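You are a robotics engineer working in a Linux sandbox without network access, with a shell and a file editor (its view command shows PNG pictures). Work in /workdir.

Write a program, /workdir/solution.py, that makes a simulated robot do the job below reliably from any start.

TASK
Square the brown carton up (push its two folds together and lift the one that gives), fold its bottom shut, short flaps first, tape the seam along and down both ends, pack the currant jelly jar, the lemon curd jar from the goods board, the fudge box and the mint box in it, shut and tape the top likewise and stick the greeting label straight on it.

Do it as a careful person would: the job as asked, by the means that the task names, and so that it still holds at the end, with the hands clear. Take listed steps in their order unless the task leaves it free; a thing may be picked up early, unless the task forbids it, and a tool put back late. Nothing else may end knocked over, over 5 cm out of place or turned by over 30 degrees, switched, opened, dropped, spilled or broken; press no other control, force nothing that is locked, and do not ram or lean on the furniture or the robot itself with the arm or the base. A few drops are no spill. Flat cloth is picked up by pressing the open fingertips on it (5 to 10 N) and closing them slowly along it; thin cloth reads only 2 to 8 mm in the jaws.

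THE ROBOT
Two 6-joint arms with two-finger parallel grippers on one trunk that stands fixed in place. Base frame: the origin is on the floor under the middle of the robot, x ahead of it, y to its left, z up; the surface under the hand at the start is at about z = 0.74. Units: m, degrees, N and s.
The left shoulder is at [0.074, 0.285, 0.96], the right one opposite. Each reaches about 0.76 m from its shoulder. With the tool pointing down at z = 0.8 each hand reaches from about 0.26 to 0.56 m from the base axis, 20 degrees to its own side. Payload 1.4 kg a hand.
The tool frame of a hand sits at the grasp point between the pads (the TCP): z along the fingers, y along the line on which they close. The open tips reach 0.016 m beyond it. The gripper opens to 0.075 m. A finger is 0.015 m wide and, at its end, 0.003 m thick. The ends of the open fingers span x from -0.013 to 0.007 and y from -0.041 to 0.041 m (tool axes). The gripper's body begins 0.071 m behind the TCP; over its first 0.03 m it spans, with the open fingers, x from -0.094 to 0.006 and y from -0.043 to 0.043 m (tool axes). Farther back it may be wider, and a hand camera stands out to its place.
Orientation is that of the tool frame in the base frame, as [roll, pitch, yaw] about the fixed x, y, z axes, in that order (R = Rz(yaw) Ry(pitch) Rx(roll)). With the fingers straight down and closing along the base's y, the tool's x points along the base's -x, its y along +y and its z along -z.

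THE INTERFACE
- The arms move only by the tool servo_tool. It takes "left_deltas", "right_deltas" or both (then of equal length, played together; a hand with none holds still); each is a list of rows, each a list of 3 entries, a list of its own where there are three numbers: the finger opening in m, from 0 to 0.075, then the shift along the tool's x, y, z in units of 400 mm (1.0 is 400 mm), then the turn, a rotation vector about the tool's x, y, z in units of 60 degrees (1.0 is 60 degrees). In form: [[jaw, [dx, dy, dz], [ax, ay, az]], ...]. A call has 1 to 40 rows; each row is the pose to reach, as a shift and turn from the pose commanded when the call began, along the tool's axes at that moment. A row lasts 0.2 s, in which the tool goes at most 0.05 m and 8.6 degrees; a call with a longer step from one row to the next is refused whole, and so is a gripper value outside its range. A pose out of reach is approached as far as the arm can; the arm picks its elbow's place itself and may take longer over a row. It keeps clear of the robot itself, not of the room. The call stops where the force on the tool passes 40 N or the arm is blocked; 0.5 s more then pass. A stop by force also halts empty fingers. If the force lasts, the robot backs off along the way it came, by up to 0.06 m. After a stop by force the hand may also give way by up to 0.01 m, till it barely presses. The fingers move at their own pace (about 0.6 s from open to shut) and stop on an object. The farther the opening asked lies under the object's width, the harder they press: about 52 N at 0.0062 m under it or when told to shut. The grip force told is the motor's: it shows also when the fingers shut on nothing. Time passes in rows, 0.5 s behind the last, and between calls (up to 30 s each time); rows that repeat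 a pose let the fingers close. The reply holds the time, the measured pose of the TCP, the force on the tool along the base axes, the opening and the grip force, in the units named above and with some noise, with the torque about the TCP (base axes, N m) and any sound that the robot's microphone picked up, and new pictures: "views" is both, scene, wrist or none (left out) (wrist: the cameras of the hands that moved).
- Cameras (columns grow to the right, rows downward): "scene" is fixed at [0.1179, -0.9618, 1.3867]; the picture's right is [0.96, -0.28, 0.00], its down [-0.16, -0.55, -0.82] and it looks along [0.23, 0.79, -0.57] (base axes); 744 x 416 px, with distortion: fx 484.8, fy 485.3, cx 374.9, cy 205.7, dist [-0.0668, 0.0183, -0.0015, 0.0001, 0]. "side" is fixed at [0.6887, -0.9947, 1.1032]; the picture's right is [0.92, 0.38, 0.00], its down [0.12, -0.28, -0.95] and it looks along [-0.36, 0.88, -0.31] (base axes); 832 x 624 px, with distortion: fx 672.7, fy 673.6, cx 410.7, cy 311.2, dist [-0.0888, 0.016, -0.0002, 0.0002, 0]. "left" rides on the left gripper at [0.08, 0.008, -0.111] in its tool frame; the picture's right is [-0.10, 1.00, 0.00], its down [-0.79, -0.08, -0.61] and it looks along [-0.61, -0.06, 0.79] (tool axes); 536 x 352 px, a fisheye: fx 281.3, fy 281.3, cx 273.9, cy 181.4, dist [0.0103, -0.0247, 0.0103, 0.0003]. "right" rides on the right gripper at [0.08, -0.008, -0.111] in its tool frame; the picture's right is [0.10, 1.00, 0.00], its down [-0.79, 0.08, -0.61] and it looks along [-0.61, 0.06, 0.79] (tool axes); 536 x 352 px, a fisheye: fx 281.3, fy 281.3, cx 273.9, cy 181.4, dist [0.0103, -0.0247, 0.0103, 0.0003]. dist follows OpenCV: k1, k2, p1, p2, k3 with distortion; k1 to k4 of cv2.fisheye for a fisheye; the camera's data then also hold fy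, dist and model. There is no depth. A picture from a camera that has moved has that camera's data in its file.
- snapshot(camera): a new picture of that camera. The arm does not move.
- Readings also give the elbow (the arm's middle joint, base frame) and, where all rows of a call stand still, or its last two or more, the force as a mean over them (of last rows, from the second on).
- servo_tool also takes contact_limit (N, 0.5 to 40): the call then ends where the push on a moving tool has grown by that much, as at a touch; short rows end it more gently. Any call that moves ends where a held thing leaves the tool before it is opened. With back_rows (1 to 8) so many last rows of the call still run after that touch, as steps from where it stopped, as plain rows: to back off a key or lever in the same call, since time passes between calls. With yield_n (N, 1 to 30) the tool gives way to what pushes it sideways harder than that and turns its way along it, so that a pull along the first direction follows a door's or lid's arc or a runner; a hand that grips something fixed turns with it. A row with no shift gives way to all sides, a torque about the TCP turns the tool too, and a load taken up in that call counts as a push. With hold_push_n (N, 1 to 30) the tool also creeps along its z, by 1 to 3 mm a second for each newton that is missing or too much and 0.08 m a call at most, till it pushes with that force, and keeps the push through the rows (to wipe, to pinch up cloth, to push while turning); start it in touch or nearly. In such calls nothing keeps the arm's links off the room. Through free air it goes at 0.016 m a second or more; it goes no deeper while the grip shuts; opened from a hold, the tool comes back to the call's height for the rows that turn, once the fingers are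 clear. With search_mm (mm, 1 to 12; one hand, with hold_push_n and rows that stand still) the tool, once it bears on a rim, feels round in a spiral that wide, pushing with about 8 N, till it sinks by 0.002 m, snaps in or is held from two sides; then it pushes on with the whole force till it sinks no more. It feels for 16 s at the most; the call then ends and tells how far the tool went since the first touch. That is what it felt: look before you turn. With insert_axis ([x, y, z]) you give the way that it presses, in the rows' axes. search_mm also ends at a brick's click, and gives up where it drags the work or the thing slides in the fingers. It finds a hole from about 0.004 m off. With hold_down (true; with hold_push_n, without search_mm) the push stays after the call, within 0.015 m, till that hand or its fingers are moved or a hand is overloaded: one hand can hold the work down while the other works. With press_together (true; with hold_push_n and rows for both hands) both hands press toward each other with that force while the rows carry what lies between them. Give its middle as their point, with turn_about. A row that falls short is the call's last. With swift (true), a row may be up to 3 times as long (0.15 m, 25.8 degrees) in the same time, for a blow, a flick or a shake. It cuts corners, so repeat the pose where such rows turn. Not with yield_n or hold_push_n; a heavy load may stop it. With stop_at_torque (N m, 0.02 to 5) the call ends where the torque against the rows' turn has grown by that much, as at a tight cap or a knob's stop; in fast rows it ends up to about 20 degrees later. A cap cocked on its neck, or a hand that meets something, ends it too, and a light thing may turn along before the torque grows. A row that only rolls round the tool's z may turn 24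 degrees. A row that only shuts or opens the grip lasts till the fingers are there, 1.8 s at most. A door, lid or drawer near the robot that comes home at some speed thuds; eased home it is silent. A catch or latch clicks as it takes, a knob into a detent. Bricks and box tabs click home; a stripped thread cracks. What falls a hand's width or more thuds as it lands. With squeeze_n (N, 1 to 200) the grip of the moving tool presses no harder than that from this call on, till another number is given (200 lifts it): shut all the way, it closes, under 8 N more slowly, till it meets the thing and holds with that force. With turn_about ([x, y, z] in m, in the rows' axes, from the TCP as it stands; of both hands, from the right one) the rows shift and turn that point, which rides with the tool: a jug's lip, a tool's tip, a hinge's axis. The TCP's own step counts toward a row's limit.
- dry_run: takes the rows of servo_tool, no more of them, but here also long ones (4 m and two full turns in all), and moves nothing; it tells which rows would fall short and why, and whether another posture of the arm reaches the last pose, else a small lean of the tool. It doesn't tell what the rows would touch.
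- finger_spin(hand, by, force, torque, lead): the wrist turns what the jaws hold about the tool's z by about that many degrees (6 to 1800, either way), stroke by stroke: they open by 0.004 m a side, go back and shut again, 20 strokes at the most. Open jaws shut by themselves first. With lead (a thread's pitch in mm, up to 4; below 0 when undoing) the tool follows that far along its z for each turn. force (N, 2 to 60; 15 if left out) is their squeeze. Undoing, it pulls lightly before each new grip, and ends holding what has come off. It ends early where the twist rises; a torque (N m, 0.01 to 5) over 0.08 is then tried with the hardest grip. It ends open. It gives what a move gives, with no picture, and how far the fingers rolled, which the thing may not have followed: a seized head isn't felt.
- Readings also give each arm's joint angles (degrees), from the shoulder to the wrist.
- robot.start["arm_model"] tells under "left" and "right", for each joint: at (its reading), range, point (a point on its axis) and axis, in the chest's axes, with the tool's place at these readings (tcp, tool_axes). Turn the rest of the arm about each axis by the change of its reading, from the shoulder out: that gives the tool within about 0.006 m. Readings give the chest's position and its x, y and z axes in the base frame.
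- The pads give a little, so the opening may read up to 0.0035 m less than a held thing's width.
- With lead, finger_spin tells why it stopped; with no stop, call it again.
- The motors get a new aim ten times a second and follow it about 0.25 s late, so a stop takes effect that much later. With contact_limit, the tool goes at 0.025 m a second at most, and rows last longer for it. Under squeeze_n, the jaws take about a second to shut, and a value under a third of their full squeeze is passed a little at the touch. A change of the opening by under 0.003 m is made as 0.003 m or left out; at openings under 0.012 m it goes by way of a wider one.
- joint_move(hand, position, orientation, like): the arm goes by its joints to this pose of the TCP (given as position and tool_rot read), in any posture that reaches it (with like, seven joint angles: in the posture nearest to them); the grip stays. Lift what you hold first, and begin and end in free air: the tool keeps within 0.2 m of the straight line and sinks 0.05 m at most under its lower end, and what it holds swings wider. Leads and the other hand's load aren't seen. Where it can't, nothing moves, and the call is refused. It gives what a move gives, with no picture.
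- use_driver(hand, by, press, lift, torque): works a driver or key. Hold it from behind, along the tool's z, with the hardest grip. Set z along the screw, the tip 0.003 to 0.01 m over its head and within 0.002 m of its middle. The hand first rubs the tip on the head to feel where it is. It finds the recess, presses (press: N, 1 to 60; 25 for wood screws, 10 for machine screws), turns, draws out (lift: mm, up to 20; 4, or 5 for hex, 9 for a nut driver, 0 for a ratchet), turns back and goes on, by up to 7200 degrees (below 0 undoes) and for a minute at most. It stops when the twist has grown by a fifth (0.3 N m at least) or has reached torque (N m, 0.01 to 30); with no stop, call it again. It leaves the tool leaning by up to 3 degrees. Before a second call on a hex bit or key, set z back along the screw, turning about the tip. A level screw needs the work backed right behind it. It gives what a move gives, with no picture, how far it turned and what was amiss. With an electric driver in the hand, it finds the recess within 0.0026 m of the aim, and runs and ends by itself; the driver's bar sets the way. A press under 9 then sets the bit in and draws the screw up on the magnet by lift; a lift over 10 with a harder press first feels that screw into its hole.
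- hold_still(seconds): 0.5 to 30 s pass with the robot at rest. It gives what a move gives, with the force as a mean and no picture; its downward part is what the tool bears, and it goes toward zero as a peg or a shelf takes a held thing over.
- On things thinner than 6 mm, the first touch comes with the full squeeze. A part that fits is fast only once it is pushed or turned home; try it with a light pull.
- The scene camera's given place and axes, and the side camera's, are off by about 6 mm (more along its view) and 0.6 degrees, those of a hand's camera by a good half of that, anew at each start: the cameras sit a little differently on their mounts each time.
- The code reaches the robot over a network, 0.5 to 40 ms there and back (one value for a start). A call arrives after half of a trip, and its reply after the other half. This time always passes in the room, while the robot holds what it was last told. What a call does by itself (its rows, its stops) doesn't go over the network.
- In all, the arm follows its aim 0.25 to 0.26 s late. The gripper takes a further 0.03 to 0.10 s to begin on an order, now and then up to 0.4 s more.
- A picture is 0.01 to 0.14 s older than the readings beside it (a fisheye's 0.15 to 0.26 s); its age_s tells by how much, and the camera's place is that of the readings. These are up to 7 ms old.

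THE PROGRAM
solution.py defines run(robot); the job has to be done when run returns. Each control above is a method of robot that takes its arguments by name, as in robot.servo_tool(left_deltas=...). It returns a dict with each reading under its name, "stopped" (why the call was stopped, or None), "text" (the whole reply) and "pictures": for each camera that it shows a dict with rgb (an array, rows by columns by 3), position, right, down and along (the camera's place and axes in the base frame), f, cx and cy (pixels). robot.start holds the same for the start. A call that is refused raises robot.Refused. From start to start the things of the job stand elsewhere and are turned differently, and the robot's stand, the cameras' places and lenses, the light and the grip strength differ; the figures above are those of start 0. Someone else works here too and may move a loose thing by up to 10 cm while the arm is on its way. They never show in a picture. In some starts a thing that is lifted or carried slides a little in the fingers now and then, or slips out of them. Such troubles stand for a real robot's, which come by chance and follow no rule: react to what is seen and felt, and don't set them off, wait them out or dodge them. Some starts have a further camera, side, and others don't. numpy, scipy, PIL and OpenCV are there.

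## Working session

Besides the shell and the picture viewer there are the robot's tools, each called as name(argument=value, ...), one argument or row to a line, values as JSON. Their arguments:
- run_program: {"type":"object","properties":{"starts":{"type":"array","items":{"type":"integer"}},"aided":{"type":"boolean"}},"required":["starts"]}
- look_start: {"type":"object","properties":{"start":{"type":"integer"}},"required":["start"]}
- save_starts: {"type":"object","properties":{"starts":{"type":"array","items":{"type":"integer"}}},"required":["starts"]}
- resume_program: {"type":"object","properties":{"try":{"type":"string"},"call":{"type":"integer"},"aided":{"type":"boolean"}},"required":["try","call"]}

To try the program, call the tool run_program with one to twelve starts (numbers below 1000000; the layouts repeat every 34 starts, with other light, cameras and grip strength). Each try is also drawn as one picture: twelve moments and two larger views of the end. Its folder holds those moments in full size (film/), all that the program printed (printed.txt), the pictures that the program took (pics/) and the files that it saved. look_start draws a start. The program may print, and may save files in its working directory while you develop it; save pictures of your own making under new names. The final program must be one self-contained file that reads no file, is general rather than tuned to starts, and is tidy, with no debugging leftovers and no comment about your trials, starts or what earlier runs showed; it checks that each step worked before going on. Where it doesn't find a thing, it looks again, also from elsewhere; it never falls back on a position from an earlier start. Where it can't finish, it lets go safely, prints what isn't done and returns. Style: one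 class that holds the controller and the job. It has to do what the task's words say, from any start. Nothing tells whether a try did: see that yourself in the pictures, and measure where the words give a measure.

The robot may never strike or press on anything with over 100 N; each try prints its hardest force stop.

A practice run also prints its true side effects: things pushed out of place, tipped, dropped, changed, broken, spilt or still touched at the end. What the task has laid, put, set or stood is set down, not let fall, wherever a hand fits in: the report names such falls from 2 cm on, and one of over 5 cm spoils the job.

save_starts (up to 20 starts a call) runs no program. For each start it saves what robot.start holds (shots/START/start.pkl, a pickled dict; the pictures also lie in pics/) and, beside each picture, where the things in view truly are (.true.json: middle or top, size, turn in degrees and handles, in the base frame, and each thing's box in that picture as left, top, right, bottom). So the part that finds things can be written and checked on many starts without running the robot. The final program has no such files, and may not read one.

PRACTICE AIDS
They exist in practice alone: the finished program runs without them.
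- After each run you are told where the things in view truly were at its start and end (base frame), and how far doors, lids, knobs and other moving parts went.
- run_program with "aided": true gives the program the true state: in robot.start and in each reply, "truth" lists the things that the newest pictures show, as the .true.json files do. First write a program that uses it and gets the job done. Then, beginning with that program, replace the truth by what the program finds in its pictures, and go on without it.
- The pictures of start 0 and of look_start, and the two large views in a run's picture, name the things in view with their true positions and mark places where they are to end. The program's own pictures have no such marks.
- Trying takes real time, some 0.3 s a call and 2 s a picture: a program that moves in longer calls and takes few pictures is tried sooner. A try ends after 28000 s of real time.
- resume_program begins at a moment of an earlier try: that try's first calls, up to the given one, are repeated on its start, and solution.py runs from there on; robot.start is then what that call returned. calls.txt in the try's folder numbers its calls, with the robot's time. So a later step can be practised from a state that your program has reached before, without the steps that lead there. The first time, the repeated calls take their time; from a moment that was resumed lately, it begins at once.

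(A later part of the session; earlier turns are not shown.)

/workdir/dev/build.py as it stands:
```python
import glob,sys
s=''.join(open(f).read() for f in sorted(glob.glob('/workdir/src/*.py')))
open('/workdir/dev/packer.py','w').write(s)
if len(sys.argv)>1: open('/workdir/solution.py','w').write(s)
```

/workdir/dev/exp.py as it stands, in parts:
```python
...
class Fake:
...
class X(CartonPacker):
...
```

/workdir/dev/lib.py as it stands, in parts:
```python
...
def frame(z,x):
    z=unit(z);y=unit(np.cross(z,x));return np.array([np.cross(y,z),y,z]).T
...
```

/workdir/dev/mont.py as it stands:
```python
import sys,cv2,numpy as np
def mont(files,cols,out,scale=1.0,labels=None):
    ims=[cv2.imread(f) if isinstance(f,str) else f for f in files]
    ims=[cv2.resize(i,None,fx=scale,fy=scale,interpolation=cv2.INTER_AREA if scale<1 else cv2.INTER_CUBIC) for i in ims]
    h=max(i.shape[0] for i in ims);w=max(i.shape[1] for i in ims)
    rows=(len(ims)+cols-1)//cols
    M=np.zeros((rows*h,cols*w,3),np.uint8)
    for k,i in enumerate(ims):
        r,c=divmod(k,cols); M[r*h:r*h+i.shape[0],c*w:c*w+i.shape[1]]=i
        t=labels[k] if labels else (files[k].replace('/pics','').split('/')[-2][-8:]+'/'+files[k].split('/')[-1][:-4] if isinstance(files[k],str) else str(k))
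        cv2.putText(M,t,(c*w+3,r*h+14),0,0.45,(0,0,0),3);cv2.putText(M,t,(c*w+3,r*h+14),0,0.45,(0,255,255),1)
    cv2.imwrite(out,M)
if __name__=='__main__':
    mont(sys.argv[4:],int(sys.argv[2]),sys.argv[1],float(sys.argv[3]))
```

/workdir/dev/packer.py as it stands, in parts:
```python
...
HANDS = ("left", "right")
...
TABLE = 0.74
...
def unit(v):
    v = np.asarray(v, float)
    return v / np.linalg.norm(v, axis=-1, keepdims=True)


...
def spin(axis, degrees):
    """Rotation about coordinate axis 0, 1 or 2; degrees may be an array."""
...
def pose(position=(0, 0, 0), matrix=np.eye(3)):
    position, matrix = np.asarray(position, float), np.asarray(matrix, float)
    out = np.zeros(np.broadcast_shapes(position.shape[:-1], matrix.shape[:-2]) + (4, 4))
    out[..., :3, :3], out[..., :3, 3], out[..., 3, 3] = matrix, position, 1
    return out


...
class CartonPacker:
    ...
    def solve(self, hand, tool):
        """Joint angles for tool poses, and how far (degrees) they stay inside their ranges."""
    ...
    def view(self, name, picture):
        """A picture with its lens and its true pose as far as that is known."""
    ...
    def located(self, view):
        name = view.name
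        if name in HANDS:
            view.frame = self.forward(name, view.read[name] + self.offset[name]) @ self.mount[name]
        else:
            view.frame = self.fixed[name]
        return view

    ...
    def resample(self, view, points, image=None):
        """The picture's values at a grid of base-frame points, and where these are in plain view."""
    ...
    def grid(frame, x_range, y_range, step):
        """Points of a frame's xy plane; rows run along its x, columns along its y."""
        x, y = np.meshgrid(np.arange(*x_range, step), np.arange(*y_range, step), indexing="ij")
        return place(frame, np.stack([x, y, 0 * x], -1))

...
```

```bash
cd /workdir; cat src/30_cam.py src/40_cal.py dev/exp.py dev/t3.py
```

```text
    # ------------------------------------------------------------------ cameras

    def view(self, name, picture):
        """A picture with its lens and its true pose as far as that is known."""
        axes = np.array([picture["right"], picture["down"], picture["along"]]).T
        given = pose(picture["position"], Rotation.from_matrix(axes).as_matrix())
        view = SimpleNamespace(
            name=name, rgb=picture["rgb"], fisheye=picture.get("model") == "fisheye",
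            focal=np.array([picture["f"], picture.get("fy", picture["f"])]),
            centre=np.array([picture["cx"], picture["cy"]]), lens=np.array(picture.get("dist", [0] * 5), float),
            read={h: self.joints(h) - self.offset[h] for h in HANDS}, jaw={h: self.width(h) for h in HANDS})
        if name in HANDS:
            self.mount.setdefault(name, inverse(self.read_pose(name)) @ given)
        else:
            self.fixed.setdefault(name, given)
        return self.located(view)

    def located(self, view):
        name = view.name
        if name in HANDS:
            view.frame = self.forward(name, view.read[name] + self.offset[name]) @ self.mount[name]
        else:
            view.frame = self.fixed[name]
        return view

    def snap(self, name):
        return self.view(name, self.robot.snapshot(camera=name)["pictures"][name])

    @staticmethod
    def project(view, points):
        """Pixels of base-frame points."""
        p = (np.asarray(points, float) - view.frame[:3, 3]) @ view.frame[:3, :3]
        k = view.lens
        if view.fisheye:
            r = np.hypot(p[..., 0], p[..., 1]) + 1e-12
            t = np.minimum(np.arctan2(r, p[..., 2]), 1.5)
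            xy = p[..., :2] * (t * np.polyval([k[3], k[2], k[1], k[0], 1], t * t) / r)[..., None]
        else:
            x, y = np.moveaxis(p[..., :2] / np.maximum(p[..., 2:], 1e-3), -1, 0)
            r2 = np.minimum(x * x + y * y, 2)
            gain = np.polyval([k[4], k[1], k[0], 1], r2)
            xy = np.stack([x * gain + 2 * k[2] * x * y + k[3] * (r2 + 2 * x * x),
                           y * gain + k[2] * (r2 + 2 * y * y) + 2 * k[3] * x * y], -1)
        return xy * view.focal + view.centre

    @staticmethod
    def rays(view, pixels):
        """Base-frame directions of pixels."""
        matrix = np.array([[view.focal[0], 0, view.centre[0]], [0, view.focal[1], view.centre[1]], [0, 0, 1]])
        undistort = cv2.fisheye.undistortPoints if view.fisheye else cv2.undistortPoints
        xy = undistort(np.asarray(pixels, float).reshape(-1, 1, 2), matrix, view.lens).reshape(-1, 2)
        return unit(np.c_[xy, np.ones(len(xy))]) @ view.frame[:3, :3].T

    def on_level(self, view, pixels, z):
        """Where the rays of pixels meet the level z."""
        rays = self.rays(view, pixels)
        return view.frame[:3, 3] + rays * ((z - view.frame[2, 3]) / np.minimum(rays[:, 2], -1e-3))[:, None]

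    def unhidden(self, view):
        """Mask of the pixels that show neither the robot's arms nor the lens's dark corners."""
        mask = np.ones(view.rgb.shape[:2], np.uint8)
        for hand in HANDS:
            load, self.load[hand] = self.load[hand], None
            centres, radii = self.arm_balls(hand, view.read[hand] + self.offset[hand], view.jaw[hand])
            self.load[hand] = load
            away = centres - view.frame[:3, 3]
            far = np.linalg.norm(away, axis=1)
            seen = (away @ view.frame[:3, 2] > 0.25 * far) & (far > 0.075)
            grow = 0.004 if hand == view.name else 0.012
            for (u, v), r in zip(self.project(view, centres[seen]), (1.25 * radii[seen] + grow) / far[seen]):
                cv2.circle(mask, (int(u), int(v)), int(r * view.focal[0]), 0, -1)
        if view.fisheye:
            v, u = np.indices(mask.shape)
            mask[np.hypot(u - view.centre[0], v - view.centre[1]) > 1.03 * view.focal[0]] = 0
        return mask

    def resample(self, view, points, image=None):
        """The picture's values at a grid of base-frame points, and where these are in plain view."""
        if not hasattr(view, "mask"):
            view.mask = self.unhidden(view)
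        uv = self.project(view, points).astype(np.float32)
        ahead = (points - view.frame[:3, 3]) @ view.frame[:3, 2] > 0.01
        values = cv2.remap(view.rgb if image is None else image, uv[..., 0], uv[..., 1], cv2.INTER_LINEAR,
                           borderMode=cv2.BORDER_REPLICATE)
        return values, (cv2.remap(view.mask, uv[..., 0], uv[..., 1], cv2.INTER_NEAREST) > 0) & ahead

    @staticmethod
    def grid(frame, x_range, y_range, step):
        """Points of a frame's xy plane; rows run along its x, columns along its y."""
        x, y = np.meshgrid(np.arange(*x_range, step), np.arange(*y_range, step), indexing="ij")
        return place(frame, np.stack([x, y, 0 * x], -1))

    # ------------------------------------------------------------------ calibration

    def features(self, view):
        """Corner features of a picture as taken and as flattened onto the table: (rays, descriptors) each."""
        grey = cv2.cvtColor(view.rgb, cv2.COLOR_RGB2GRAY)
        sift, step = cv2.SIFT_create(1500, contrastThreshold=0.02), 0.0015
        points = self.grid(pose(TABLE * UP), (0.15, 1.0), (-0.8, 0.5), step)
        flat, seen = self.resample(view, points, grey)
        seen &= unit(points - view.frame[:3, 3])[..., 2] < -0.45
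        flat = np.log(flat.astype(np.float32) + 15)
        flat = cv2.GaussianBlur(flat, (0, 0), 0.8) - cv2.GaussianBlur(flat, (0, 0), 8)
        flat = np.clip(128 + 45 * flat / (np.sqrt(cv2.GaussianBlur(flat * flat, (0, 0), 12)) + 0.01), 0, 255)
        found = []
        for image, mask in ((grey, view.mask), (flat.astype(np.uint8), seen.astype(np.uint8))):
            keys, descriptors = sift.detectAndCompute(image, cv2.erode(mask, np.ones((7, 7))))
            if len(keys) < 3:
                found.append(None)
                continue
            uv = np.array([key.pt for key in keys]) - 0.25
            rays = self.rays(view, uv) if image is grey else unit(
                points[0, 0] + np.c_[uv[:, 1], uv[:, 0], 0 * uv[:, 0]] * step - view.frame[:3, 3])
            found.append((rays @ view.frame[:3, :3], descriptors))
        return found

    def matches(self, views):
        """Indices of two views and the two rays, in camera axes, for every feature they share."""
        features, matcher, rows = [self.features(view) for view in views], cv2.BFMatcher(), []
        for i, j in itertools.combinations(range(len(views)), 2):
            if np.linalg.norm(views[i].frame[:3, 3] - views[j].frame[:3, 3]) < 0.02:
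                continue
            for a, b in zip(features[i], features[j]):
                if a is not None and b is not None:
                    rows += [(i, j, *a[0][m.queryIdx], *b[0][m.trainIdx])
                             for m, second in matcher.knnMatch(a[1], b[1], k=2) if m.distance < 0.7 * second.distance]
        rows = np.array(rows).reshape(-1, 8)
        return rows[:, 0].astype(int), rows[:, 1].astype(int), rows[:, 2:5], rows[:, 5:]

    def calibrate(self, views, found=None):
        """Fit joint offsets, camera mounts and the fixed cameras' poses to what the pictures share."""
        first, second, rays_a, rays_b = found or self.matches(views)
        names = list(self.fixed)
        mount, fixed = dict(self.mount), dict(self.fixed)
        spread = np.r_[np.tile(np.r_[np.radians([0.8, 0.6, 0.6, 3, 3, 4]), [0.002] * 3, [0.004] * 3], 2),
                       np.tile([0.004, 0.004, 0.008, 0.007, 0.007, 0.007], len(names)),
                       np.tile([0.0007] * 3 + [0.002] * 3, len(views))]

        def adopt(x):
            small = lambda p: pose(p[:3], rotation(p[3:]))
            parts = (x * spread).reshape(-1, 6)
            for k, hand in enumerate(HANDS):
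                self.offset[hand], self.mount[hand] = parts[2 * k], mount[hand] @ small(parts[2 * k + 1])
            for name, part in zip(names, parts[4:]):
                self.fixed[name] = fixed[name] @ small(part)
            return np.array([self.located(view).frame @ small(part * (view.name in HANDS))
                             for view, part in zip(views, parts[4 + len(names):])])

        def gaps(frames):
            """For each match: the angle by which the rays miss each other, and by which they miss the table."""
            a = np.einsum("nij,nj->ni", frames[first, :3, :3], rays_a)
            b = np.einsum("nij,nj->ni", frames[second, :3, :3], rays_b)
            pa, pb = frames[first, :3, 3], frames[second, :3, 3]
            na, nb = np.cross(pb - pa, a), np.cross(pb - pa, b)
            skew = (na * b).sum(1) / np.sqrt((na * na).sum(1) + (nb * nb).sum(1))
            far_a, far_b = ((TABLE - p[:, 2]) / np.minimum(r[:, 2], -0.05) for p, r in ((pa, a), (pb, b)))
            along = unit((pb - pa) * [1, 1, 0] + 1e-9)
            apart = ((pa + a * far_a[:, None] - pb - b * far_b[:, None]) * along).sum(1)
            return skew, apart / np.hypot(far_a / a[:, 2], far_b / b[:, 2]), pa + a * far_a[:, None]

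        x = np.zeros(len(spread))
        pair = first * len(views) + second
        for scale in (0.04, 0.03, 0.02, 0.015, 0.01, 0.007, 0.005, 0.003, 0.002, 0.0015, 0.0015, 0.0015):
            frames = adopt(x)
            skew, _, _ = gaps(frames)
            weight = (np.abs(skew) < 5 * scale) / (1 + (skew / scale) ** 2)
            weight /= scale * np.sqrt(1 + np.bincount(pair, weight ** 2)[pair] / 30)
            slopes = np.array([(gaps(adopt(x + 0.01 * e))[0] - skew) * 100 for e in np.eye(len(x))]).T * weight[:, None]
            x -= np.linalg.solve(slopes.T @ slopes + np.eye(len(x)), slopes.T @ (skew * weight) + x)
        agree = np.abs(gaps(adopt(x))[0]) < 0.003
        return {name: int(sum(agree[(first == k) | (second == k)].sum() for k, view in enumerate(views) if view.name == name))
                for name in list(HANDS) + names}

"development harness: logs calls, checkpoints state, prints truth"
import os,sys,pickle,subprocess
exec(open('/workdir/dev/build.py').read().replace('len(sys.argv)>1','False'))
from packer import *
np.set_printoptions(precision=4,suppress=True,linewidth=170)
class Proxy:
    def __init__(s,robot,n=0): s.r=robot;s.start=robot.start;s.Refused=getattr(robot,'Refused',Exception);s.n=n;s.truth={}
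    def __getattr__(s,k):
        if k.startswith('__'):raise AttributeError(k)
        def f(**kw):
            r=getattr(s.r,k)(**kw);s.n+=1
            if r.get('truth'):s.truth={t['name']:t for t in r['truth']}
            ex=[l for l in r['text'].split('\n') if l and not l.startswith(('time','left_','right_','chest','left joints allow','right joints allow','truth','taken'))]
            if ex or r['stopped']:print(f'   [{s.n}]',r['stopped'],ex)
            return r
        return f
class Fake:
    def __init__(s,n): s.start=pickle.load(open(f'/workdir/shots/{n}/start.pkl','rb'))
class X(CartonPacker):
    def __init__(s,robot,ck=None):
        super().__init__(Proxy(robot))
        if ck:
            d=pickle.load(open('/workdir/runs/'+ck+'.pkl','rb'));s.robot.n=d.pop('n');s.__dict__.update(d)
        else:
            s.robot.truth={t['name']:t for t in robot.start.get('truth',[])}
    def ck(s,name):
        d={k:v for k,v in s.__dict__.items() if k!='robot'};d['n']=s.robot.n
        pickle.dump(d,open(name+'.pkl','wb'));print('CK',name,'call',s.robot.n,'t',s.reply['time'])
    def rep(s,tag='',hs=HANDS):
        o=f"[{s.robot.n}] {s.reply['time']:.0f}s {tag}"
        for h in hs:
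            T=s.tool(h);A=s.aimed(h);t=place(T,[0,0,TIP])
            o+=f" |{h[0]} tip{t.round(3)} e{((t-place(A,[0,0,TIP]))*1000).round(0)} r{np.degrees(rotvec(T[:3,:3]@A[:3,:3].T)).round(0)} F{np.round(s.reply[h+'_ft_force'])} w{s.width(h)*1000:.1f}"
        print(o.replace('. ',' ').replace('.]',']').replace('  ',' ').replace('  ',' '))
    def state(s,c='scene'):
        v=s.snap(c);o=''
        for n,t in sorted(s.robot.truth.items()):
            if n=='brown carton':o=f"C{t['centre']} yaw{t['yaw']} tilt{t['tilt']} "+o
            elif 'now' in t:o+=' '+''.join(w[0] if w!='back' else 'K' for w in n.split()[2:])+f"={t['now']:.0f}"
            elif 'gun' in n:o+=f" gun{t['centre']} {t['yaw']} {t['tilt']}"
        print('     ',o);return v
    def cheat(s,n):
        import json,glob
        off={3:([1.58,-.06,.32,-4.19,-1.71,-2.28],[-1.37,.49,.26,.62,.74,-6.9]),12:([.88,.1,-.59,2.28,1.81,3.57],[-1.03,0,.43,2.06,-2.47,-1.14])}[n]
        for h,o in zip(HANDS,off):
            s.view(h,s.robot.start['pictures'][h]);s.offset[h]=np.radians(o);s.goal[h]=s.joints(h)
        T={}
        for f in glob.glob(f'/workdir/shots/{n}/pics/*.true.json'):T.update({t['name']:t for t in json.load(open(f))['things']})
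        for k,t in T.items():
            if 'jar' in k or 'box' in k or 'board' in k:s.obstacles['goods '+k]=block(pose(t['centre'],spin(2,t['yaw'])),t['size'],.027 if 'jar' in k else 0)
        t=T['greeting label'];s.obstacles['feeder']=block(pose(np.r_[t['centre'][:2],.777],spin(2,t['yaw']))@pose([0,.02,0]),[.12,.15,.08])
        c=s.view('scene',s.robot.start['pictures']['scene'])
        hsv=cv2.cvtColor(c.rgb,cv2.COLOR_RGB2HSV);m=(((hsv[...,0]<6)|(hsv[...,0]>174))&(hsv[...,1]>120)).astype(np.uint8)
        k,l,st,ce=cv2.connectedComponentsWithStats(m);P=[s.on_level(c,ce[i],.795)[0] for i in range(1,k) if st[i,4]>400]
        s.hub=max([p for p in P if p[1]<-.3],key=lambda p:p[0]);s.obstacles['gun']=block(pose(np.r_[s.hub[:2],.77]),[.11,.11,.06],.055)
        s.T=T;return T
import sys;sys.path.insert(0,'/workdir/dev')
from exp import *
from mont import mont
import time,json,glob,os
ims=[]
for s in(3,12):
    log=pickle.load(open(f'runs/009_start{s}/calib.pkl','rb'));T={}
    for f in glob.glob(f'shots/{s}/pics/*.true.json'):T.update({t['name']:t for t in json.load(open(f))['things']})
    c=T['brown carton'];F=pose(np.r_[c['centre'][:2],.75],spin(2,c['yaw']))
    for N in(50,14):
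        x=X(Fake(s));V=[x.view(n,x.robot.start['pictures'][n]) for n in('scene','side')]
        for k in range(0,N,2):
            x.reply=log[k][1]
            V+=[x.view(l[0],l[2]) for l in log[k:k+2]]
        fn=f'tmp/match{s}_{N}.pkl';t=time.time()
        if not os.path.exists(fn):pickle.dump(x.matches(V),open(fn,'wb'))
        m0=dict(x.mount);print(s,N,x.calibrate(V,pickle.load(open(fn,'rb'))),time.time()-t)
        for h in HANDS:print('  ',np.degrees(x.offset[h]).round(2),((x.mount[h]-m0[h])[:3,3]*1000).round(1))
        for h in('left','right','scene'):
            A=0;W=0
            for v in V:
                if v.name!=h:continue
                P=x.grid(F,(-.14,.29),(-.16,.16),.001);im,ok=x.resample(v,P);w=ok*(unit(P-v.frame[:3,3])[...,2]<-.5)
                A=A+im*w[...,None].astype(float);W=W+w
            im=(A/np.maximum(W,1)[...,None]).astype(np.uint8)[...,::-1].copy()
            for a in(-.105,.255):
                for b in(-.125,.125):cv2.drawMarker(im,(round((b+.16)*1000),round((a+.14)*1000)),(255,0,0),0,16)
            ims.append(im)
mont(ims,6,'tmp/m1.png',1)
```

```bash
cd /workdir; python3 - <<'E'
import json,glob,pickle,numpy as np
T={}
for f in glob.glob('shots/3/pics/*.true.json'):T.update({t['name']:t for t in json.load(open(f))['things']})
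for k,t in T.items():print(t)
for s in (3,12):
    a=pickle.load(open(f'tmp/match{s}_50.pkl','rb'));print(len(a[0]))
    log=pickle.load(open(f'runs/009_start{s}/calib.pkl','rb'));print(len(log),[l[0] for l in log[:6]])
    nm=np.array(['s','d']+[l[0][0] for l in log[:50]])
    import collections;print(collections.Counter(zip(nm[a[0]],nm[a[1]])))
print(log[0][1].keys())
E
cat runs/009_start3/printed.txt | head -20; ls runs/009_start3; cat dev/mont.py dev/show.py
```

```text
{'name': 'brown carton', 'centre': [0.469, -0.156, 0.742], 'size': [0.21, 0.101, 0.004], 'yaw': -86.0, 'tilt': 0, 'foot_top_z': [0.74, 0.743], 'box': [30, 183, 41, 196]}
{'name': 'currant jelly jar', 'centre': [0.5, 0.061, 0.784], 'size': [0.054, 0.054, 0.072], 'yaw': 170.0, 'tilt': 0, 'foot_top_z': [0.748, 0.82], 'box': [60, 202, 98, 249]}
{'name': 'brown carton inside', 'top': [0.425, -0.159, 0.818], 'size': [0.198, 0.138], 'yaw': -86.0}
{'name': 'lemon curd jar', 'centre': [0.411, 0.077, 0.784], 'size': [0.054, 0.054, 0.072], 'yaw': 170.0, 'tilt': 0, 'foot_top_z': [0.748, 0.82], 'box': [39, 168, 80, 218]}
{'name': 'fudge box', 'centre': [0.516, 0.155, 0.769], 'size': [0.05, 0.07, 0.042], 'yaw': 170.0, 'tilt': 0, 'foot_top_z': [0.748, 0.79], 'box': [97, 204, 142, 240]}
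{'name': 'mint box', 'centre': [0.427, 0.17, 0.769], 'size': [0.05, 0.07, 0.042], 'yaw': 170.0, 'tilt': 0, 'foot_top_z': [0.748, 0.79], 'box': [78, 167, 129, 207]}
{'name': 'greeting label', 'centre': [0.71, 0.081, 0.815], 'size': [0.076, 0.114, 0.0], 'yaw': -79.0, 'tilt': 0, 'foot_top_z': [0.814, 0.816]}
{'name': 'brown carton left bottom flap', 'centre': [0.382, -0.132, 0.748], 'handles': [[0.354, -0.158, 0.749]], 'moves': 'turns', 'axis': [0.07, -1.0, 0.03], 'pivot': [0.42, -0.129, 0.748], 'now': 0.0, 'shut_open': [90.0, 0.0], 'box': [-16, 158, 31, 199]}
{'name': 'brown carton front bottom flap', 'centre': [0.38, -0.162, 0.742], 'handles': [[0.348, -0.13, 0.742]], 'moves': 'turns', 'axis': [-0.07, 1.0, 0.0], 'pivot': [0.419, -0.159, 0.742], 'now': 0.0, 'shut_open': [90.0, 0.0], 'box': [-23, 155, 31, 195]}
{'name': 'brown carton left wall', 'centre': [0.467, -0.126, 0.748], 'moves': 'turns', 'axis': [-1.0, -0.07, 0.0], 'pivot': [0.472, -0.201, 0.749], 'now': 2.0, 'shut_open': [90.0, 0.0], 'box': [1, 185, 56, 227]}
{'name': 'brown carton back bottom flap', 'centre': [0.391, -0.312, 0.751], 'handles': [[0.363, -0.348, 0.751]], 'moves': 'turns', 'axis': [0.07, -1.0, 0.0], 'pivot': [0.429, -0.309, 0.751], 'now': 0.0, 'shut_open': [90.0, 0.0], 'box': [-42, 172, 1, 209]}
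{'name': 'brown carton right bottom flap', 'centre': [0.397, -0.341, 0.744], 'handles': [[0.365, -0.32, 0.743]], 'moves': 'turns', 'axis': [-0.07, 1.0, -0.03], 'pivot': [0.435, -0.339, 0.744], 'now': -0.0, 'shut_open': [90.0, 0.0]}
{'name': 'brown carton left top flap', 'centre': [0.552, -0.12, 0.748], 'handles': [[0.581, -0.118, 0.748]], 'moves': 'turns', 'axis': [-0.07, 1.0, -0.03], 'pivot': [0.514, -0.123, 0.748], 'now': 0.0, 'shut_open': [90.0, 0.0], 'box': [24, 213, 66, 245]}
{'name': 'goods board', 'centre': [0.463, 0.115, 0.744], 'size': [0.18, 0.18, 0.008], 'yaw': 170.0, 'tilt': 0, 'foot_top_z': [0.74, 0.748], 'box': [46, 152, 146, 228]}
{'name': 'brown carton back wall', 'centre': [0.479, -0.305, 0.751], 'moves': 'turns', 'axis': [-1.0, -0.07, 0.0], 'pivot': [0.487, -0.41, 0.749], 'now': 178.0, 'shut_open': [90.0, 0.0], 'box': [-27, 194, 26, 235]}
{'name': 'brown carton front top flap', 'centre': [0.558, -0.15, 0.742], 'handles': [[0.587, -0.148, 0.742]], 'moves': 'turns', 'axis': [0.07, -1.0, 0.0], 'pivot': [0.52, -0.152, 0.742], 'now': 0.0, 'shut_open': [90.0, 0.0]}
52524
50 ['left', 'right', 'left', 'right', 'left', 'right']
Counter({(np.str_('l'), np.str_('l')): 18263, (np.str_('r'), np.str_('r')): 16191, (np.str_('r'), np.str_('l')): 6414, (np.str_('l'), np.str_('r')): 5678, (np.str_('s'), np.str_('r')): 2001, (np.str_('d'), np.str_('r')): 1706, (np.str_('s'), np.str_('l')): 1269, (np.str_('d'), np.str_('l')): 875, (np.str_('s'), np.str_('d')): 127})
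41050
50 ['left', 'right', 'left', 'right', 'left', 'right']
Counter({(np.str_('r'), np.str_('r')): 17273, (np.str_('l'), np.str_('l')): 10115, (np.str_('l'), np.str_('r')): 5003, (np.str_('r'), np.str_('l')): 4840, (np.str_('s'), np.str_('r')): 1455, (np.str_('d'), np.str_('r')): 844, (np.str_('s'), np.str_('l')): 822, (np.str_('d'), np.str_('l')): 633, (np.str_('s'), np.str_('d')): 65})
dict_keys(['stopped', 'text', 'time', 'left_position', 'left_tool_rot', 'left_ft_force', 'left_torque', 'left_width', 'left_grasp_force', 'left_joint angles', 'left_elbow', 'right_position', 'right_tool_rot', 'right_ft_force', 'right_torque', 'right_width', 'right_grasp_force', 'right_joint angles', 'right_elbow', 'chest position', 'chest axes', 'pictures', 'arm_model'])
M.pkl
T.pkl
calib.pkl
calls.txt
film
film.png
pics
printed.txt
solution.py
import sys,cv2,numpy as np
def mont(files,cols,out,scale=1.0,labels=None):
    ims=[cv2.imread(f) if isinstance(f,str) else f for f in files]
    ims=[cv2.resize(i,None,fx=scale,fy=scale,interpolation=cv2.INTER_AREA if scale<1 else cv2.INTER_CUBIC) for i in ims]
    h=max(i.shape[0] for i in ims);w=max(i.shape[1] for i in ims)
    rows=(len(ims)+cols-1)//cols
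    M=np.zeros((rows*h,cols*w,3),np.uint8)
    for k,i in enumerate(ims):
        r,c=divmod(k,cols); M[r*h:r*h+i.shape[0],c*w:c*w+i.shape[1]]=i
        t=labels[k] if labels else (files[k].replace('/pics','').split('/')[-2][-8:]+'/'+files[k].split('/')[-1][:-4] if isinstance(files[k],str) else str(k))
        cv2.putText(M,t,(c*w+3,r*h+14),0,0.45,(0,0,0),3);cv2.putText(M,t,(c*w+3,r*h+14),0,0.45,(0,255,255),1)
    cv2.imwrite(out,M)
if __name__=='__main__':
    mont(sys.argv[4:],int(sys.argv[2]),sys.argv[1],float(sys.argv[3]))
"show.py run cols scale cam:idx ... (idx into that camera's pictures, or a call number if 3 digits); optional crop x0,y0,x1,y1 after @"
import sys,glob,cv2
from mont import mont
run=glob.glob(f'/workdir/runs/{sys.argv[1]}*')[0];ims=[];L=[]
for a in sys.argv[4:]:
    a,_,crop=a.partition('@');cam,idx=a.split(':');fs=sorted(glob.glob(f'{run}/pics/*_{cam}.png'),key=lambda f:int(f.split('/')[-1].split('_')[0])) if cam!='film' else sorted(glob.glob(run+'/film/*.png'))
    if '~' in idx: sel=fs[slice(*[int(k) if k else None for k in idx.split('~')])]
    else: sel=[fs[int(k)] for k in idx.split(',')]
    for f in sel:
        im=cv2.imread(f)
        if crop:x0,y0,x1,y1=map(int,crop.split(','));im=im[y0:y1,x0:x1]
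        ims.append((255*(im/255.)**.8).astype('uint8'));L.append(f.split('/')[-1][:-4])
mont(ims,int(sys.argv[2]),'/workdir/tmp/m1.png',float(sys.argv[3]),L)
```

```bash
cd /workdir; cat > dev/t4.py <<'E'
import sys;sys.path.insert(0,'/workdir/dev')
from exp import *
from mont import mont
import time,json,glob,os
import scipy.sparse as sp
def small(p): return pose(p[...,:3],Rotation.from_rotvec(p[...,3:]).as_matrix())
def res(A,B,ra,rb):
    a=np.einsum('nij,nj->ni',A[:,:3,:3],ra);b=np.einsum('nij,nj->ni',B[:,:3,:3],rb);pa,pb=A[:,:3,3],B[:,:3,3]
    na,nb=np.cross(pb-pa,a),np.cross(pb-pa,b);skew=(na*b).sum(1)/np.sqrt((na*na).sum(1)+(nb*nb).sum(1))
    fa,fb=((TABLE-p[:,2])/np.minimum(r[:,2],-.05) for p,r in((pa,a),(pb,b)))
    Pa,Pb=pa+a*fa[:,None],pb+b*fb[:,None]
    # height of the crossing above the table, and its sensitivity
    c=(a*b).sum(1);d=pb-pa;ta=((d*a).sum(1)-c*(d*b).sum(1))/(1-c*c+1e-9);tb=(c*(d*a).sum(1)-(d*b).sum(1))/(1-c*c+1e-9)
    P=(pa+a*ta[:,None]+pb+b*tb[:,None])/2
    ea=unit(b-a*c[:,None]);eb=unit(a-b*c[:,None]);s=np.sqrt(1-c*c+1e-9)
    sens=np.hypot(fa*b[:,2],fb*a[:,2])/s
    return skew,(P[:,2]-TABLE)/sens,P
def load(s):
    log=pickle.load(open(f'runs/009_start{s}/calib.pkl','rb'));T={}
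    for f in glob.glob(f'shots/{s}/pics/*.true.json'):T.update({t['name']:t for t in json.load(open(f))['things']})
    x=X(Fake(s));V=[x.view(n,x.robot.start['pictures'][n]) for n in('scene','side')]
    for k in range(0,50,2):
        x.reply=log[k][1];V+=[x.view(l[0],l[2]) for l in log[k:k+2]]
    return x,V,T,log
if __name__=='__main__':
  for s in(3,12):
    x,V,T,log=load(s)
    i,j,ra,rb=pickle.load(open(f'tmp/match{s}_50.pkl','rb'))
    off={3:([0,0,0,-4.19,-1.71,-2.28],[0,0,0,1.2,.74,-7.3]),12:([0,0,0,2.5,1.81,3.57],[0,0,0,3,-2.47,-1.14])}[s]
    for h,o in zip(HANDS,off):x.offset[h]=np.radians(o)
    F0=np.array([x.located(v).frame for v in V]);F=F0.copy();n=len(V);X_=np.zeros((n,6))
    for sc in(.03,.02,.015,.01,.007,.005,.003,.002,.002,.0015,.0015,.001,.001,.001,.001):
        F=F0@small(X_);k,z,P=res(F[i],F[j],ra,rb)
        w1=(abs(k)<5*sc)/(1+(k/sc)**2)/sc
        c=T['brown carton'];L=(P-c['centre'])@spin(2,c['yaw']);onc=(abs(L[:,0]-.075)<.21)&(abs(L[:,1])<.15)
        g=T['goods board'];ong=(abs((P-g['centre'])@spin(2,g['yaw']))[:,:2]<.12).all(1)
        w2=w1*(abs(z)<4*sc)/(1+(z/sc)**2)*~onc*~ong
        D1=np.zeros((len(i),12));D2=D1.copy()
        for q in range(6):
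            e=np.zeros(6);e[q]=1e-5;G=F0@small(X_+e)
            for o,(A,B) in enumerate(((G[i],F[j]),(F[i],G[j]))):
                a,b,_=res(A,B,ra,rb);D1[:,6*o+q]=(a-k)/1e-5;D2[:,6*o+q]=(b-z)/1e-5
        cols=np.c_[6*i[:,None]+np.arange(6),6*j[:,None]+np.arange(6)];rows=np.repeat(np.arange(len(i)),12)
        J=sp.vstack([sp.csr_matrix(((D*w[:,None]).ravel(),(rows,cols.ravel())),shape=(len(i),6*n)) for D,w in((D1,w1),(D2,w2))]);r=np.r_[k*w1,z*w2]
        pr=np.tile([1/.02**2]*3+[1/.05**2]*3,n)
        X_-=np.linalg.solve((J.T@J).toarray()+np.diag(pr),J.T@r+pr*X_.ravel()).reshape(n,6)
        print(sc,(abs(k)<.003).sum(),((abs(k)<.003)&(abs(z)<.003)&~onc&~ong).sum(),np.median(abs(k[abs(k)<.005])))
    F=F0@small(X_);good=(abs(k)<.002)
    cnt=np.bincount(i[good],minlength=n)+np.bincount(j[good],minlength=n);print(cnt)
    pickle.dump((F,cnt),open(f'tmp/free{s}.pkl','wb'))
    print('carton z',np.histogram(P[good&onc,2],np.arange(.735,.76,.001))[0])
    print('board z',np.histogram(P[good&ong,2],np.arange(.735,.83,.002))[0])
E
time python3 dev/t4.py
```

```text
0.03 11656 1620 0.0020930418372078793
0.02 24232 6316 0.0013027448169189418
0.015 26140 6789 0.0010858143117091156
0.01 26748 7025 0.0009830796100366251
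0.007 27324 7237 0.0008844791469540983
0.005 27692 7538 0.0007983334706258982
0.003 27944 7825 0.0007197678831363507
0.002 28067 7968 0.000671138522378046
0.002 28086 8126 0.0006440519082926607
0.0015 28121 8237 0.0006279100858098065
0.0015 28125 8267 0.0006181763266399099
0.001 28130 8293 0.0006142940031439956
0.001 28120 8264 0.0006084748621867184
0.001 28109 8253 0.0006043264134122698
0.001 28106 8241 0.0006008913700718361
[1712  971  779  667  512 1190  717  722  280  829 1392  535  925 1656 1364  996 1975  933  591 1346 1552  519 1105  712 1007  639 1531  741 1065  819  571 1543 1078
  694 1406 1323  527 1532  957 1052 1312 1007 1399  836  930 1264  907  385  572  754 1175  642]
carton z [  5   9  10  31  45  43  44  26  27  33  37  28  29  52  64 122 238 276 107  43  28  13   5   5   8]
board z [ 25  83 482  95  49  51  92  74  66  30  21  24  19  23   9  18  23  27  23  33  40  41  80  77  70 113 152 565 218  63  30  20  17  14  17  18  10  10   4   7   7   8
   6   8   3   3   5]
0.03 8093 676 0.002252609956898233
0.02 15598 2151 0.00149612629789835
0.015 16787 2423 0.0013035006833655497
0.01 17384 2493 0.001182319459649433
0.007 18105 2603 0.001036889657663371
0.005 18510 2669 0.0009095996178745745
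0.003 18746 2702 0.0008139684701842121
0.002 18860 2645 0.0007310373689873351
0.002 18898 2622 0.0006870264152190615
0.0015 18931 2611 0.000667144528491012
0.0015 18941 2586 0.0006551542164716997
0.001 18957 2588 0.0006481064287657877
0.001 18952 2571 0.0006420774710542574
0.001 18944 2551 0.000638748945739294
0.001 18944 2545 0.0006359967593837581
[ 840  380  458  536  112 1048  428  901   68 1073  599  491  451 1611  549  944  706  959  122 1016  522  598  544  562  177  724  747  531  567  595   72 1523  478
  840  662 1162   79 1690  499 1153  678  967  742  693  373 1429  330  393  292  629  492  561]
carton z [ 28  20  33  35  34  36  45  59  76 119 201 166 106 155 219  91  41  22  13  21  12   9   8   3   1]
board z [ 42  27  37  42  47  43  40  71  58  54  43  28  19  20  19  13  14  15  14  16  11  10  15  30  23  44  90 174 170  79  41  23  19  13  13  11  10  13  15  12  13   7
  11  10  12   7   3]
real	0m22.951s
user	0m22.673s
sys	0m0.323s
```

```bash
cd /workdir; cat > dev/t5.py <<'E'
import sys;sys.path.insert(0,'/workdir/dev')
from t4 import *
def mosaic(x,V,Fr,xr,yr,st,sel=lambda v:True):
    P=x.grid(Fr,xr,yr,st);S=[]
    for v in V:
        if not sel(v):continue
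        im,ok=x.resample(v,P);w=ok&(unit(P-v.frame[:3,3])[...,2]<-.6)
        if w.mean()>.02:S.append(np.where(w[...,None],im.astype(np.float32),np.nan))
    return np.nan_to_num(np.nanmedian(S,0)).astype(np.uint8)[...,::-1].copy()
if __name__=='__main__':
  ims=[]
  for s in(3,12):
    x,V,T,log=load(s);F,cnt=pickle.load(open(f'tmp/free{s}.pkl','rb'))
    for v,f in zip(V,F):v.frame=f
    V=V[2:]
    c=T['brown carton'];Fr=pose(np.r_[c['centre'][:2],.750],spin(2,c['yaw']));st=.001
    im=mosaic(x,V,Fr,(-.14,.29),(-.16,.16),st)
    for a in(-.105,.255):
        for b in(-.0505,.0505):cv2.drawMarker(im,(round((b+.16)/st),round((a+.14)/st)),(255,0,0),0,16)
    ims.append(im)
    g=T['goods board']
    for z,names in((.82,('currant jelly jar','lemon curd jar')),(.79,('fudge box','mint box'))):
        Fr=pose(np.r_[g['centre'][:2],z]);st=.0006
        im=mosaic(x,V,Fr,(-.13,.13),(-.13,.13),st)
        for n in names:
            t=T[n];p=(np.array(t['centre'][:2])-g['centre'][:2]+.13)/st
            if 'jar' in n:cv2.circle(im,(round(p[1]),round(p[0])),round(.027/st),(255,0,0))
            else:cv2.polylines(im,[np.round(p+np.array([[1,1],[1,-1],[-1,-1],[-1,1]])*[.025,.035]@spin(2,t['yaw'])[:2,:2].T/st)[:,::-1].astype(int)],1,(0,0,255))
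        ims.append(im)
  mont(ims,3,'tmp/m1.png',1)
E
time python3 dev/t5.py 2>/dev/null
```

```text
real	0m18.894s
user	0m16.505s
sys	0m3.095s
```

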